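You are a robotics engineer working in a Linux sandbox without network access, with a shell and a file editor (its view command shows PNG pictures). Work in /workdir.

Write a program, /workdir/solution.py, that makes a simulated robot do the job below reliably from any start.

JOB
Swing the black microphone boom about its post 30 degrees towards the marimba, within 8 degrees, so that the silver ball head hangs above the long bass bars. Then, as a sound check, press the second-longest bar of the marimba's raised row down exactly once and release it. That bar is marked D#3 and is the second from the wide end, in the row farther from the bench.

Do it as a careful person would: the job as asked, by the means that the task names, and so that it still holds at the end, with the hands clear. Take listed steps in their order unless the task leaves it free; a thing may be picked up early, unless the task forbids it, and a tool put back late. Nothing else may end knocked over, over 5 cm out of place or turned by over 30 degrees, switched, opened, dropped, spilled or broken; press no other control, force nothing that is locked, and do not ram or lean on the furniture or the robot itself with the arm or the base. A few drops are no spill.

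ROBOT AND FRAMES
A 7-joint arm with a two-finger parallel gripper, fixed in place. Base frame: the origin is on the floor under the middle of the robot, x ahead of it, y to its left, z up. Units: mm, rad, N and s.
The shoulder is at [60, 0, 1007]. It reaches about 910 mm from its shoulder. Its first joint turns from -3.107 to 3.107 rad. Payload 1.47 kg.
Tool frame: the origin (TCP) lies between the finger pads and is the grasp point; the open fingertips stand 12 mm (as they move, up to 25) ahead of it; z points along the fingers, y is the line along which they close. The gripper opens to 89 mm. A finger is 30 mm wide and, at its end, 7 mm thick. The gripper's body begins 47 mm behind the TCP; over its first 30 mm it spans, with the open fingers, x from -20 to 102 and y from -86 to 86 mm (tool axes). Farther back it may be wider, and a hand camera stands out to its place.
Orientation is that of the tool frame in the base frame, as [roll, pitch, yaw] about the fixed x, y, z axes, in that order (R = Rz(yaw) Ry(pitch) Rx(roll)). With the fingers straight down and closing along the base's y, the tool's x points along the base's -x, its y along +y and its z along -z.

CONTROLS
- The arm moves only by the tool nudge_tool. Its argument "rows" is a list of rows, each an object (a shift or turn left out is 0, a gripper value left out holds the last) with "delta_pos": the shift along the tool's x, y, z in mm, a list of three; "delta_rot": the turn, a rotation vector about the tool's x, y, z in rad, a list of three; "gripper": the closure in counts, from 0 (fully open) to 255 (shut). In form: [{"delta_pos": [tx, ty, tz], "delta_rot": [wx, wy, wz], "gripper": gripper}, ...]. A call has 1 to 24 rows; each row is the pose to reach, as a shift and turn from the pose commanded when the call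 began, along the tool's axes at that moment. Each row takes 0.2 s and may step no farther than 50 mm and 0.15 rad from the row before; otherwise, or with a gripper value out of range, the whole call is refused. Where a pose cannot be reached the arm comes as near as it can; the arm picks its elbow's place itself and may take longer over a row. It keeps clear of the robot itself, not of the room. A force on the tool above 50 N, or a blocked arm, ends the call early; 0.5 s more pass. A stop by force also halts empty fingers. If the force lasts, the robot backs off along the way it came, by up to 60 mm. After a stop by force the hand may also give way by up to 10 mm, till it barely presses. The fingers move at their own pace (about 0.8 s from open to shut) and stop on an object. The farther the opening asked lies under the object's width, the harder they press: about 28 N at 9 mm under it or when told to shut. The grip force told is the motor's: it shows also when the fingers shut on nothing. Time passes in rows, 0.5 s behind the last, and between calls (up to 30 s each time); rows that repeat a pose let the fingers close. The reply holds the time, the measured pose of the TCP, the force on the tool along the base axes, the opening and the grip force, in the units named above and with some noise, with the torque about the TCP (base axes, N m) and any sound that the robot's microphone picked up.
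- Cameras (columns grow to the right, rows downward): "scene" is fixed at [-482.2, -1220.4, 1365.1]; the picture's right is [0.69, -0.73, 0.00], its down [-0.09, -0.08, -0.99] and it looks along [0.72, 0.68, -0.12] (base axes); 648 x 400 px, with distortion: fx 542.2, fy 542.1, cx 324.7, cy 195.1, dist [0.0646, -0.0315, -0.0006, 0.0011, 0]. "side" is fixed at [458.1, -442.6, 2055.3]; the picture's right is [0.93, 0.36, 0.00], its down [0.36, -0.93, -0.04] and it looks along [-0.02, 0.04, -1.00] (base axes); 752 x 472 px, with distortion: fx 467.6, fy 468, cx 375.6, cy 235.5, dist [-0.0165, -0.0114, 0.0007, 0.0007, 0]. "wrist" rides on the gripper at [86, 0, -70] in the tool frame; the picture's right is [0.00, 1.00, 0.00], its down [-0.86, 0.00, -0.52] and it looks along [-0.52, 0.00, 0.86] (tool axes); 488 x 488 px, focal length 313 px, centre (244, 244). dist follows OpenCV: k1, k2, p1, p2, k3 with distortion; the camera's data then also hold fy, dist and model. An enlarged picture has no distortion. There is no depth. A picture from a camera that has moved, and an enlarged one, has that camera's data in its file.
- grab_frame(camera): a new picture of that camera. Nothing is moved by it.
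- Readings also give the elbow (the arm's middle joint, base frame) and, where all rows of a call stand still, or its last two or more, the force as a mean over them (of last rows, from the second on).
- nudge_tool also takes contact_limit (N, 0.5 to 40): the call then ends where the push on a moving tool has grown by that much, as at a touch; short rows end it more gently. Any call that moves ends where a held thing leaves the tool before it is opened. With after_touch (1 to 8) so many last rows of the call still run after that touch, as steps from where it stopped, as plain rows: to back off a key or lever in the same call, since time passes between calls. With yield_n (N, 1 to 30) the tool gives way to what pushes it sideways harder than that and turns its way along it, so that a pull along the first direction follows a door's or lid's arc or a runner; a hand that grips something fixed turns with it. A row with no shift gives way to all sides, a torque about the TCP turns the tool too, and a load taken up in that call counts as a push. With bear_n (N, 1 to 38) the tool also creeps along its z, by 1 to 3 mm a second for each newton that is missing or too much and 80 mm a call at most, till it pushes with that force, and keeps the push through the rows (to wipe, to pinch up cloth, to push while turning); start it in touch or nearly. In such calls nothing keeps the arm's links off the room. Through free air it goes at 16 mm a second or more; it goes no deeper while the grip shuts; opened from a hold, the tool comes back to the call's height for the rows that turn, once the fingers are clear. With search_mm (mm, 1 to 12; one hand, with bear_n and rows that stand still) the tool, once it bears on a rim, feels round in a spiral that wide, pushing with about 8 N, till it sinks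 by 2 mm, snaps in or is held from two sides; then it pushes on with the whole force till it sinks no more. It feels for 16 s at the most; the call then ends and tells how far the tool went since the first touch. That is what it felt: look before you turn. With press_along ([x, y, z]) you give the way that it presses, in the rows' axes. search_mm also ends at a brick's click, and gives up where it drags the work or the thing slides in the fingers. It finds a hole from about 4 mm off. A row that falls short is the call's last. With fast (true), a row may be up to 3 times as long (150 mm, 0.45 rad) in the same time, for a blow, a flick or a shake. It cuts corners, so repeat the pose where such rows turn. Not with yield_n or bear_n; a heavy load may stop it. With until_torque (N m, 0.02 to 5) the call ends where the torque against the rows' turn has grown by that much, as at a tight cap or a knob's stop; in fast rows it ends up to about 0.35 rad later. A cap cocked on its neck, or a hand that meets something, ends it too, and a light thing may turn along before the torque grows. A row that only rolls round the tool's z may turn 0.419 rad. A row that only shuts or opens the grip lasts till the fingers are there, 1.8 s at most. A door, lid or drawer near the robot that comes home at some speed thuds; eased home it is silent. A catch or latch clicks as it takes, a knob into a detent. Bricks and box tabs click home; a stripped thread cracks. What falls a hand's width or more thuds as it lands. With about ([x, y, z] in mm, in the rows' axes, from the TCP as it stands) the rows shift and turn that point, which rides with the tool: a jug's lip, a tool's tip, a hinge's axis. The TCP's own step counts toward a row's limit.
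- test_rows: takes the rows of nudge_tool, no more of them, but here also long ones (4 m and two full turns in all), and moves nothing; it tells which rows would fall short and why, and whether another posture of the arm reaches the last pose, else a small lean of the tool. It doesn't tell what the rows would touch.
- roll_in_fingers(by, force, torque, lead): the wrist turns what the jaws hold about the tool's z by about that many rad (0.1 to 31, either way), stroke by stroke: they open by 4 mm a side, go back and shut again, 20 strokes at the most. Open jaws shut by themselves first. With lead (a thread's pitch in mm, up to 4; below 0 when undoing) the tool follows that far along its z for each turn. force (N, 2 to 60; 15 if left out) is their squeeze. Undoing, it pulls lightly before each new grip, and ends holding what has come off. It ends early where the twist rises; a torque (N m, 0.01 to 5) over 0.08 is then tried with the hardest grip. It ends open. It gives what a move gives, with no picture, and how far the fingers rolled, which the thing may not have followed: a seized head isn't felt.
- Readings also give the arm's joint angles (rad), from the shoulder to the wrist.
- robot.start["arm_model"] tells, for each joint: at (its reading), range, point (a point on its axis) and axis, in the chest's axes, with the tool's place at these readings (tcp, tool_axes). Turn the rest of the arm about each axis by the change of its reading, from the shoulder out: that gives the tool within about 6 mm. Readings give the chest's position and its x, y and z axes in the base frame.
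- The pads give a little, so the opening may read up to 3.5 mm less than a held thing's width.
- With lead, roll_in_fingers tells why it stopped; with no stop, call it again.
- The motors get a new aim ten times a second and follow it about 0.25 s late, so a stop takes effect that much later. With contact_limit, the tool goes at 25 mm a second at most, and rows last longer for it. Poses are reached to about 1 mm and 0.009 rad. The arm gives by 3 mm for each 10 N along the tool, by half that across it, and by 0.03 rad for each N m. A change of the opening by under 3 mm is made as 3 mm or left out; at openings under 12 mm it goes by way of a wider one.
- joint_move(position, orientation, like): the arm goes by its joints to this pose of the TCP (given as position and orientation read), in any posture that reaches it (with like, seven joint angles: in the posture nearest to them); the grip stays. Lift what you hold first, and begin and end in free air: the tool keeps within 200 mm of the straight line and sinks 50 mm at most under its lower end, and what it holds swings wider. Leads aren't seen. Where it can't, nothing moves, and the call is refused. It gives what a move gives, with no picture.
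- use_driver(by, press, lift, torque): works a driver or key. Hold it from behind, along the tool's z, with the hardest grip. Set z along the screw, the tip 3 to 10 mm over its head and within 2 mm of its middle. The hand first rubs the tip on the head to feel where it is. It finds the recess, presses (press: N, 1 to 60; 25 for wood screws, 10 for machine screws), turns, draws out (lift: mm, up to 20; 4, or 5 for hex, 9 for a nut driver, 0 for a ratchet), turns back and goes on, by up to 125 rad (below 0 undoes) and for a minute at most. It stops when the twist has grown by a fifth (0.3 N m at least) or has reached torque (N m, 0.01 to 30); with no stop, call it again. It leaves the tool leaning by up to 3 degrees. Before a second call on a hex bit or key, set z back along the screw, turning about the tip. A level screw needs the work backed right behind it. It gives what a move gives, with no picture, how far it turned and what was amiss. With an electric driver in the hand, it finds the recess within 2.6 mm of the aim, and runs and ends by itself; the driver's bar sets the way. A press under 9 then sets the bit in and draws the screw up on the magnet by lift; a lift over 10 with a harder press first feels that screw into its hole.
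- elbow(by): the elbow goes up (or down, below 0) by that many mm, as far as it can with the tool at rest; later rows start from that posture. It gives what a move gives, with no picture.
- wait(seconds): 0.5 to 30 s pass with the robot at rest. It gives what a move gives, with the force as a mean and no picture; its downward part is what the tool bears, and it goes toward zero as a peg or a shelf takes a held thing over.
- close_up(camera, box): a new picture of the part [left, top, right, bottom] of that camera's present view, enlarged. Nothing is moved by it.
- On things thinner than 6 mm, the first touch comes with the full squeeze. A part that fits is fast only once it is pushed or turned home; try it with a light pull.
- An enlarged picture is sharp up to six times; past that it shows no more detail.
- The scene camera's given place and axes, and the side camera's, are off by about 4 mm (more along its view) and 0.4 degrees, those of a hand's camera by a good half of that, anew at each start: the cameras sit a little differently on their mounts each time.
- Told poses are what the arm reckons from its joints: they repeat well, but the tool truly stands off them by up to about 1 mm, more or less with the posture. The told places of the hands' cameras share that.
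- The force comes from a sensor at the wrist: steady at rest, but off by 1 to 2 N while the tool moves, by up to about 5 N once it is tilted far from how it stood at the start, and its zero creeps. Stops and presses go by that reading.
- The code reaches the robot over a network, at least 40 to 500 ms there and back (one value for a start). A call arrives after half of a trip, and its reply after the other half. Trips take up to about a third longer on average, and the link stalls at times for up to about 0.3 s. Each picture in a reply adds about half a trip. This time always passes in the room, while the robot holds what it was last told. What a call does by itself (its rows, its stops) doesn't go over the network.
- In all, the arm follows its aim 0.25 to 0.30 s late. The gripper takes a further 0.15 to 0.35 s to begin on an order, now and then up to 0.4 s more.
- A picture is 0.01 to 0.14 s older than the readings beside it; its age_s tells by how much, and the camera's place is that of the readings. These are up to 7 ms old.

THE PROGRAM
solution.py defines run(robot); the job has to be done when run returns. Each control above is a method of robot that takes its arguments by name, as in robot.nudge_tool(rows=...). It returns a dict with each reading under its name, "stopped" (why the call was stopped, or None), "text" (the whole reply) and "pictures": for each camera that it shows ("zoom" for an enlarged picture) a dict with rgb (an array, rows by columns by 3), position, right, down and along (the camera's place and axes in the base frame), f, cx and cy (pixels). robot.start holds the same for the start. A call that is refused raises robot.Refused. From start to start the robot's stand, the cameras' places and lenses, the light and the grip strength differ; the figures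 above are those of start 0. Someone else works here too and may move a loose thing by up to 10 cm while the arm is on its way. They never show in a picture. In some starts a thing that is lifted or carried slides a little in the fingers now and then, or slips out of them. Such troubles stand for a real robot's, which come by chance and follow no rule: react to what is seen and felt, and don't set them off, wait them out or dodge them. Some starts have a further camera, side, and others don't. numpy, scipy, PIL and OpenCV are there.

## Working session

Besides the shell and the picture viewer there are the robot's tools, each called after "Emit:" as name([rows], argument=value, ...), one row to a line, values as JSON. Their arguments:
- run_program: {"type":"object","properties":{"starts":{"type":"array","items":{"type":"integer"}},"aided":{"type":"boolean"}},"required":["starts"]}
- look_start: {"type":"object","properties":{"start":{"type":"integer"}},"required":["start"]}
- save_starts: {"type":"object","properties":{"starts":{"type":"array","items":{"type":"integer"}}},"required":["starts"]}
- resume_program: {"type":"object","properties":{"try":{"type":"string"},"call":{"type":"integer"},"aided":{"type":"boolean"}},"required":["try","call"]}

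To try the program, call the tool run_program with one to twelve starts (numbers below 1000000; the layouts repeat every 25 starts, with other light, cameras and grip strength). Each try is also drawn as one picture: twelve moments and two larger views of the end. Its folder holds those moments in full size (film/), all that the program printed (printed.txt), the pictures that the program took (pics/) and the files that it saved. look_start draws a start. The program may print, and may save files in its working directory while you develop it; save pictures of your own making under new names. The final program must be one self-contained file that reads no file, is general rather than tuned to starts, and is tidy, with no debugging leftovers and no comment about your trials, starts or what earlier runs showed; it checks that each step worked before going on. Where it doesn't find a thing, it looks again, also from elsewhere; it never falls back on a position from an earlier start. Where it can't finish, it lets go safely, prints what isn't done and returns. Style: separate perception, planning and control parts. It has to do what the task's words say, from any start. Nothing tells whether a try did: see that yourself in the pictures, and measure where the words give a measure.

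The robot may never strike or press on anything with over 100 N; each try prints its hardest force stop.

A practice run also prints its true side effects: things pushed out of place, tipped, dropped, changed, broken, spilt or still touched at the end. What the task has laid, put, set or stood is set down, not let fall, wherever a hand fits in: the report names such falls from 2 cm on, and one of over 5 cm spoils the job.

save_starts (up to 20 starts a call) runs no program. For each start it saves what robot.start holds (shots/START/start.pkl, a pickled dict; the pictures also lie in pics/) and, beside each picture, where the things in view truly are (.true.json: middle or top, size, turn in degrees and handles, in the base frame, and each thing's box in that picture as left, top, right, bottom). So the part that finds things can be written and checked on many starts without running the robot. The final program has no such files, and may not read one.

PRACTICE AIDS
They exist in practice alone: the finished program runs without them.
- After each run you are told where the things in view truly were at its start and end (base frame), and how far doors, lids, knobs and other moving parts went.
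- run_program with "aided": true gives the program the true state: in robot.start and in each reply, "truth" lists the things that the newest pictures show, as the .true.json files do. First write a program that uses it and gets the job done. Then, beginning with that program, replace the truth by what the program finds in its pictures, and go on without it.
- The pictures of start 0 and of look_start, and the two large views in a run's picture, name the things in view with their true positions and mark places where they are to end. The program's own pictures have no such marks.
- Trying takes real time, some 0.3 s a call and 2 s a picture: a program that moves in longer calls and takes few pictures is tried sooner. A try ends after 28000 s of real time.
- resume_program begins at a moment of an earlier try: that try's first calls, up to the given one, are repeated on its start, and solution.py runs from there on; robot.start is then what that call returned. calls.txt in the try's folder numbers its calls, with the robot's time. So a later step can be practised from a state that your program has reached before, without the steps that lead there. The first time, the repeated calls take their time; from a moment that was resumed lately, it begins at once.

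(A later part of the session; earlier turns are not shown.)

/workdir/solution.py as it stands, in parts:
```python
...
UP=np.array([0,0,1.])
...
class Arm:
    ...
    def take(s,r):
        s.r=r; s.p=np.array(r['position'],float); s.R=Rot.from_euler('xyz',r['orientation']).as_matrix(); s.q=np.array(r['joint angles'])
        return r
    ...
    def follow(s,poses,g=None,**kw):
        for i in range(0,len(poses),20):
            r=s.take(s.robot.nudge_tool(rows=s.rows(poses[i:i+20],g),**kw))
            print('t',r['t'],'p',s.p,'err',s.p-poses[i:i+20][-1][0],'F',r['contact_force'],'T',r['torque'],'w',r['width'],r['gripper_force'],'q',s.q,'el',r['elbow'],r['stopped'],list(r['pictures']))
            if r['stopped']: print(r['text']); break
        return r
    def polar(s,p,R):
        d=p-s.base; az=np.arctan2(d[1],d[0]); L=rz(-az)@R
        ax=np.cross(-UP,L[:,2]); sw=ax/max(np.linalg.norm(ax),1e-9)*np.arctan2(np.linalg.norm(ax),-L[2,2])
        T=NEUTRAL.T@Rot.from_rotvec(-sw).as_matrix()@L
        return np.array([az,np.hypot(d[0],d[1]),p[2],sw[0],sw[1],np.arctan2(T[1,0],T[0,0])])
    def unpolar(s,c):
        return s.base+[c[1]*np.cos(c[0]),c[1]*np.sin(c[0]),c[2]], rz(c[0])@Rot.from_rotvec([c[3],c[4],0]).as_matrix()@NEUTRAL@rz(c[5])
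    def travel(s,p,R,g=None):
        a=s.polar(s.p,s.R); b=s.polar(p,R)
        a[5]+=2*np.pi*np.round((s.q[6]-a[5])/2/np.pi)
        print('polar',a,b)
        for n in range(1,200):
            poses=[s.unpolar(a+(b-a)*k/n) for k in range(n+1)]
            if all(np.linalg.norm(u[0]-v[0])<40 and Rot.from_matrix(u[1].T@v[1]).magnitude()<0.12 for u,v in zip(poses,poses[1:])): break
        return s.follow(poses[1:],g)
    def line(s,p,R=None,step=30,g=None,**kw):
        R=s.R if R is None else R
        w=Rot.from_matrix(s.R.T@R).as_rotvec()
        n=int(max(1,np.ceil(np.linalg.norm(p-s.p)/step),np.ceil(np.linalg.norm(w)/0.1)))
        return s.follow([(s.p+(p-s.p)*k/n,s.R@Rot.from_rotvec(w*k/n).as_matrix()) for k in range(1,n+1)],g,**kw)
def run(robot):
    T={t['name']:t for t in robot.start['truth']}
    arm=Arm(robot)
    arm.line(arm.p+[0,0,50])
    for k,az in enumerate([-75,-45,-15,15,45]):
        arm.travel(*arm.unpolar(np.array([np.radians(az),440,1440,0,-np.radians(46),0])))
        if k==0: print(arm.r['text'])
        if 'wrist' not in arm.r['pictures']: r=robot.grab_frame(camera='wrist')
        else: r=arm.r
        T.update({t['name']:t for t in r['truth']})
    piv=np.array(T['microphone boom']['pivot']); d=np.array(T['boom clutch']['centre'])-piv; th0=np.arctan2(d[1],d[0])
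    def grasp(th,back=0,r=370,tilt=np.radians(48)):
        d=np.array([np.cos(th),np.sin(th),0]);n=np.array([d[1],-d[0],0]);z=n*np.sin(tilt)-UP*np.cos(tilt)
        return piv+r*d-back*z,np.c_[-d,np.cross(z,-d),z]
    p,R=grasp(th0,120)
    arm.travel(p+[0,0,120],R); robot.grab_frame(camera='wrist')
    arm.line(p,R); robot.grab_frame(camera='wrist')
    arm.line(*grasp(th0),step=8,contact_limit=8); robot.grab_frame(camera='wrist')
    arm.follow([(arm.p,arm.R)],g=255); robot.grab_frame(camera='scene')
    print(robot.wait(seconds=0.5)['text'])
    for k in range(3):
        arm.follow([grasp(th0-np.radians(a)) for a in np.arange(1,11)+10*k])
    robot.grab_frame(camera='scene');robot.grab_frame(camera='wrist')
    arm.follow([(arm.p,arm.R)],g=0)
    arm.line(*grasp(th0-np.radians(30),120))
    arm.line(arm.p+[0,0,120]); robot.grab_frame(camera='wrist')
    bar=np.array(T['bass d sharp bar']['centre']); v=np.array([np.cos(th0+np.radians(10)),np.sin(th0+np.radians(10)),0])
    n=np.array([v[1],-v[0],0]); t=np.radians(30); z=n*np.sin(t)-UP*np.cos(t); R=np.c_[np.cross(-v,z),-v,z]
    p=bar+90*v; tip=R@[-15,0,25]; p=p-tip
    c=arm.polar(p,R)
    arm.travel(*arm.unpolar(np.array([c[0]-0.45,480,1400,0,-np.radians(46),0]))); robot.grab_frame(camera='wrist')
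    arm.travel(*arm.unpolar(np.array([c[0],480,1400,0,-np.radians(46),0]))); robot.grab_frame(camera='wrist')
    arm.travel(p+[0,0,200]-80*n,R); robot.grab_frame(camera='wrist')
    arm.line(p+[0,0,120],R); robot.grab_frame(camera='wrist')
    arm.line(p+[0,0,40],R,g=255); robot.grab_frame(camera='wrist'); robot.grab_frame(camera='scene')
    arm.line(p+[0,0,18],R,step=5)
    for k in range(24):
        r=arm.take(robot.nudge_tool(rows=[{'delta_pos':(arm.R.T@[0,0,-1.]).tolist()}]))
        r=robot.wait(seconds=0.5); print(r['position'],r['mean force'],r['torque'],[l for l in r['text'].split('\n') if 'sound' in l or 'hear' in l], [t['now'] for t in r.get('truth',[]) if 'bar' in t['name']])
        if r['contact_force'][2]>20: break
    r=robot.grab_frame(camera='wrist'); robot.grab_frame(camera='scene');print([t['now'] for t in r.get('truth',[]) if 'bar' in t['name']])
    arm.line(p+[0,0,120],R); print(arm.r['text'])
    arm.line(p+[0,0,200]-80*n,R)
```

View /workdir/runs/004_start6/film.png

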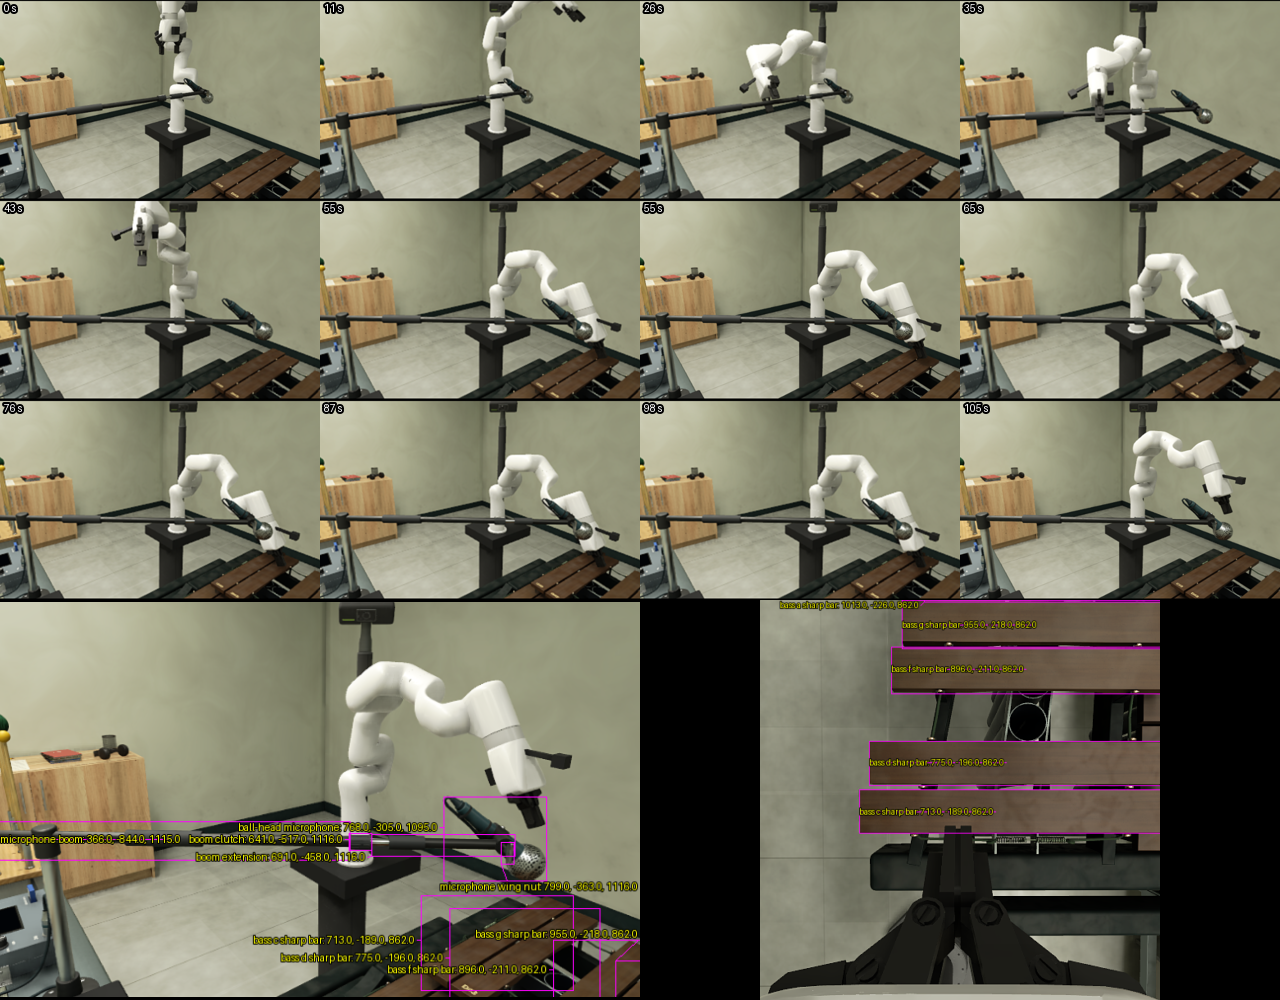

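View /workdir/view/a.png

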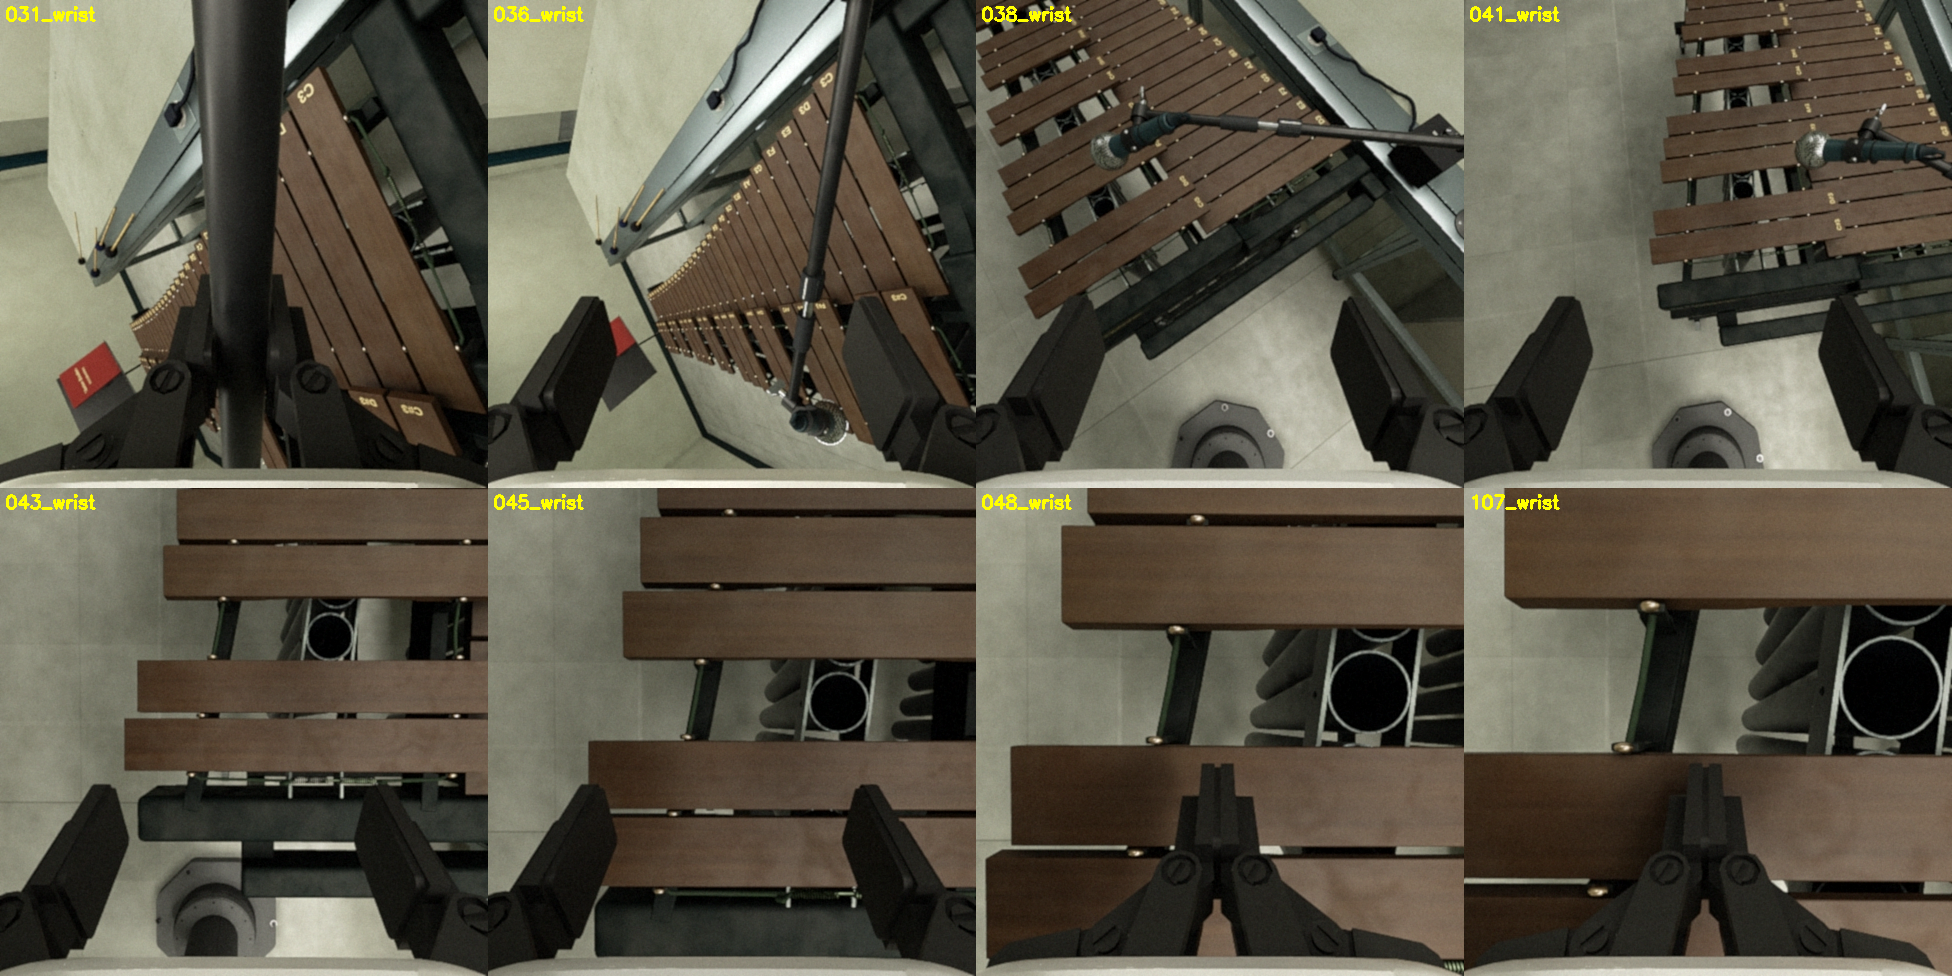

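```bash
cd /workdir; python3 - <<'E'
s=open('solution.py').read()
i=s.index("def run(robot)")
s=s[:i]+'''def run(robot):
    T={t['name']:t for t in robot.start['truth']}
    arm=Arm(robot)
    arm.line(arm.p+[0,0,50])
    def look(az,r,z=1440,tilt=52):
        arm.travel(*arm.unpolar(np.array([az,r,z,0,-np.radians(tilt),0])))
        r=robot.grab_frame(camera='wrist')
        T.update({t['name']:t for t in r['truth']})
    S=list(zip([75,50,25,0,-25,-50,-75],[400,520,400,520,400,520,400]))
    if arm.p[1]<0: S=S[::-1]
    for az,r in S: look(np.radians(az),r)
    piv=np.array(T['microphone boom']['pivot']); d=np.array(T['boom clutch']['centre'])-piv; th0=np.arctan2(d[1],d[0])
    import json; json.dump(T,open('truth.json','w'))
    def grasp(th,back=0,r=370,tilt=np.radians(48)):
        d=np.array([np.cos(th),np.sin(th),0]);n=np.array([d[1],-d[0],0]);z=n*np.sin(tilt)-UP*np.cos(tilt)
        return piv+r*d-back*z,np.c_[-d,np.cross(z,-d),z]
    p,R=grasp(th0,120)
    arm.travel(p+[0,0,120],R); robot.grab_frame(camera='wrist')
    arm.line(p,R); robot.grab_frame(camera='wrist')
    arm.line(*grasp(th0),step=8,contact_limit=8)
    arm.follow([(arm.p,arm.R)],g=255)
    for k in range(3):
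        arm.follow([grasp(th0-np.radians(a)) for a in np.arange(1,11)+10*k])
    arm.follow([(arm.p,arm.R)],g=0)
    arm.line(*grasp(th0-np.radians(30),120))
    arm.line(arm.p+[0,0,100])
    c=arm.polar(*grasp(th0-np.radians(30)))
    look(c[0],480); 
    bar=np.array(T['bass d sharp bar']['centre']); v=np.array([np.cos(th0+np.radians(10)),np.sin(th0+np.radians(10)),0])
    n=np.array([v[1],-v[0],0]); t=np.radians(30); z=n*np.sin(t)-UP*np.cos(t); R=np.c_[np.cross(-v,z),-v,z]
    p=bar+100*v; tip=R@[-15,0,25]; p=p-tip
    c2=arm.polar(p,R)
    look((c[0]+c2[0])/2,420); look(c2[0],520)
    arm.travel(p+[0,0,260]-80*n,R); robot.grab_frame(camera='wrist')
    arm.line(p+[0,0,160],R); robot.grab_frame(camera='wrist')
    arm.line(p+[0,0,40],R,g=255)
    arm.line(p+[0,0,18],R,step=5)
    for k in range(20):
        r=arm.take(robot.nudge_tool(rows=[{'delta_pos':(arm.R.T@[0,0,-3.]).tolist()}]))
        print('P',r['position'],r['contact_force'],r['torque'],r['stopped'],[k for k in r if k not in robot.start],[t['now'] for t in r.get('truth',[]) if 'bar' in t['name']][:1])
        if r['contact_force'][2]>31: break
    print(r['text'])
    arm.line(p+[0,0,160],R); print(arm.r['text'])
    arm.line(p+[0,0,260]-80*n,R)
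'''
open('solution.py','w').write(s)
E
```

```text
(no output)
```

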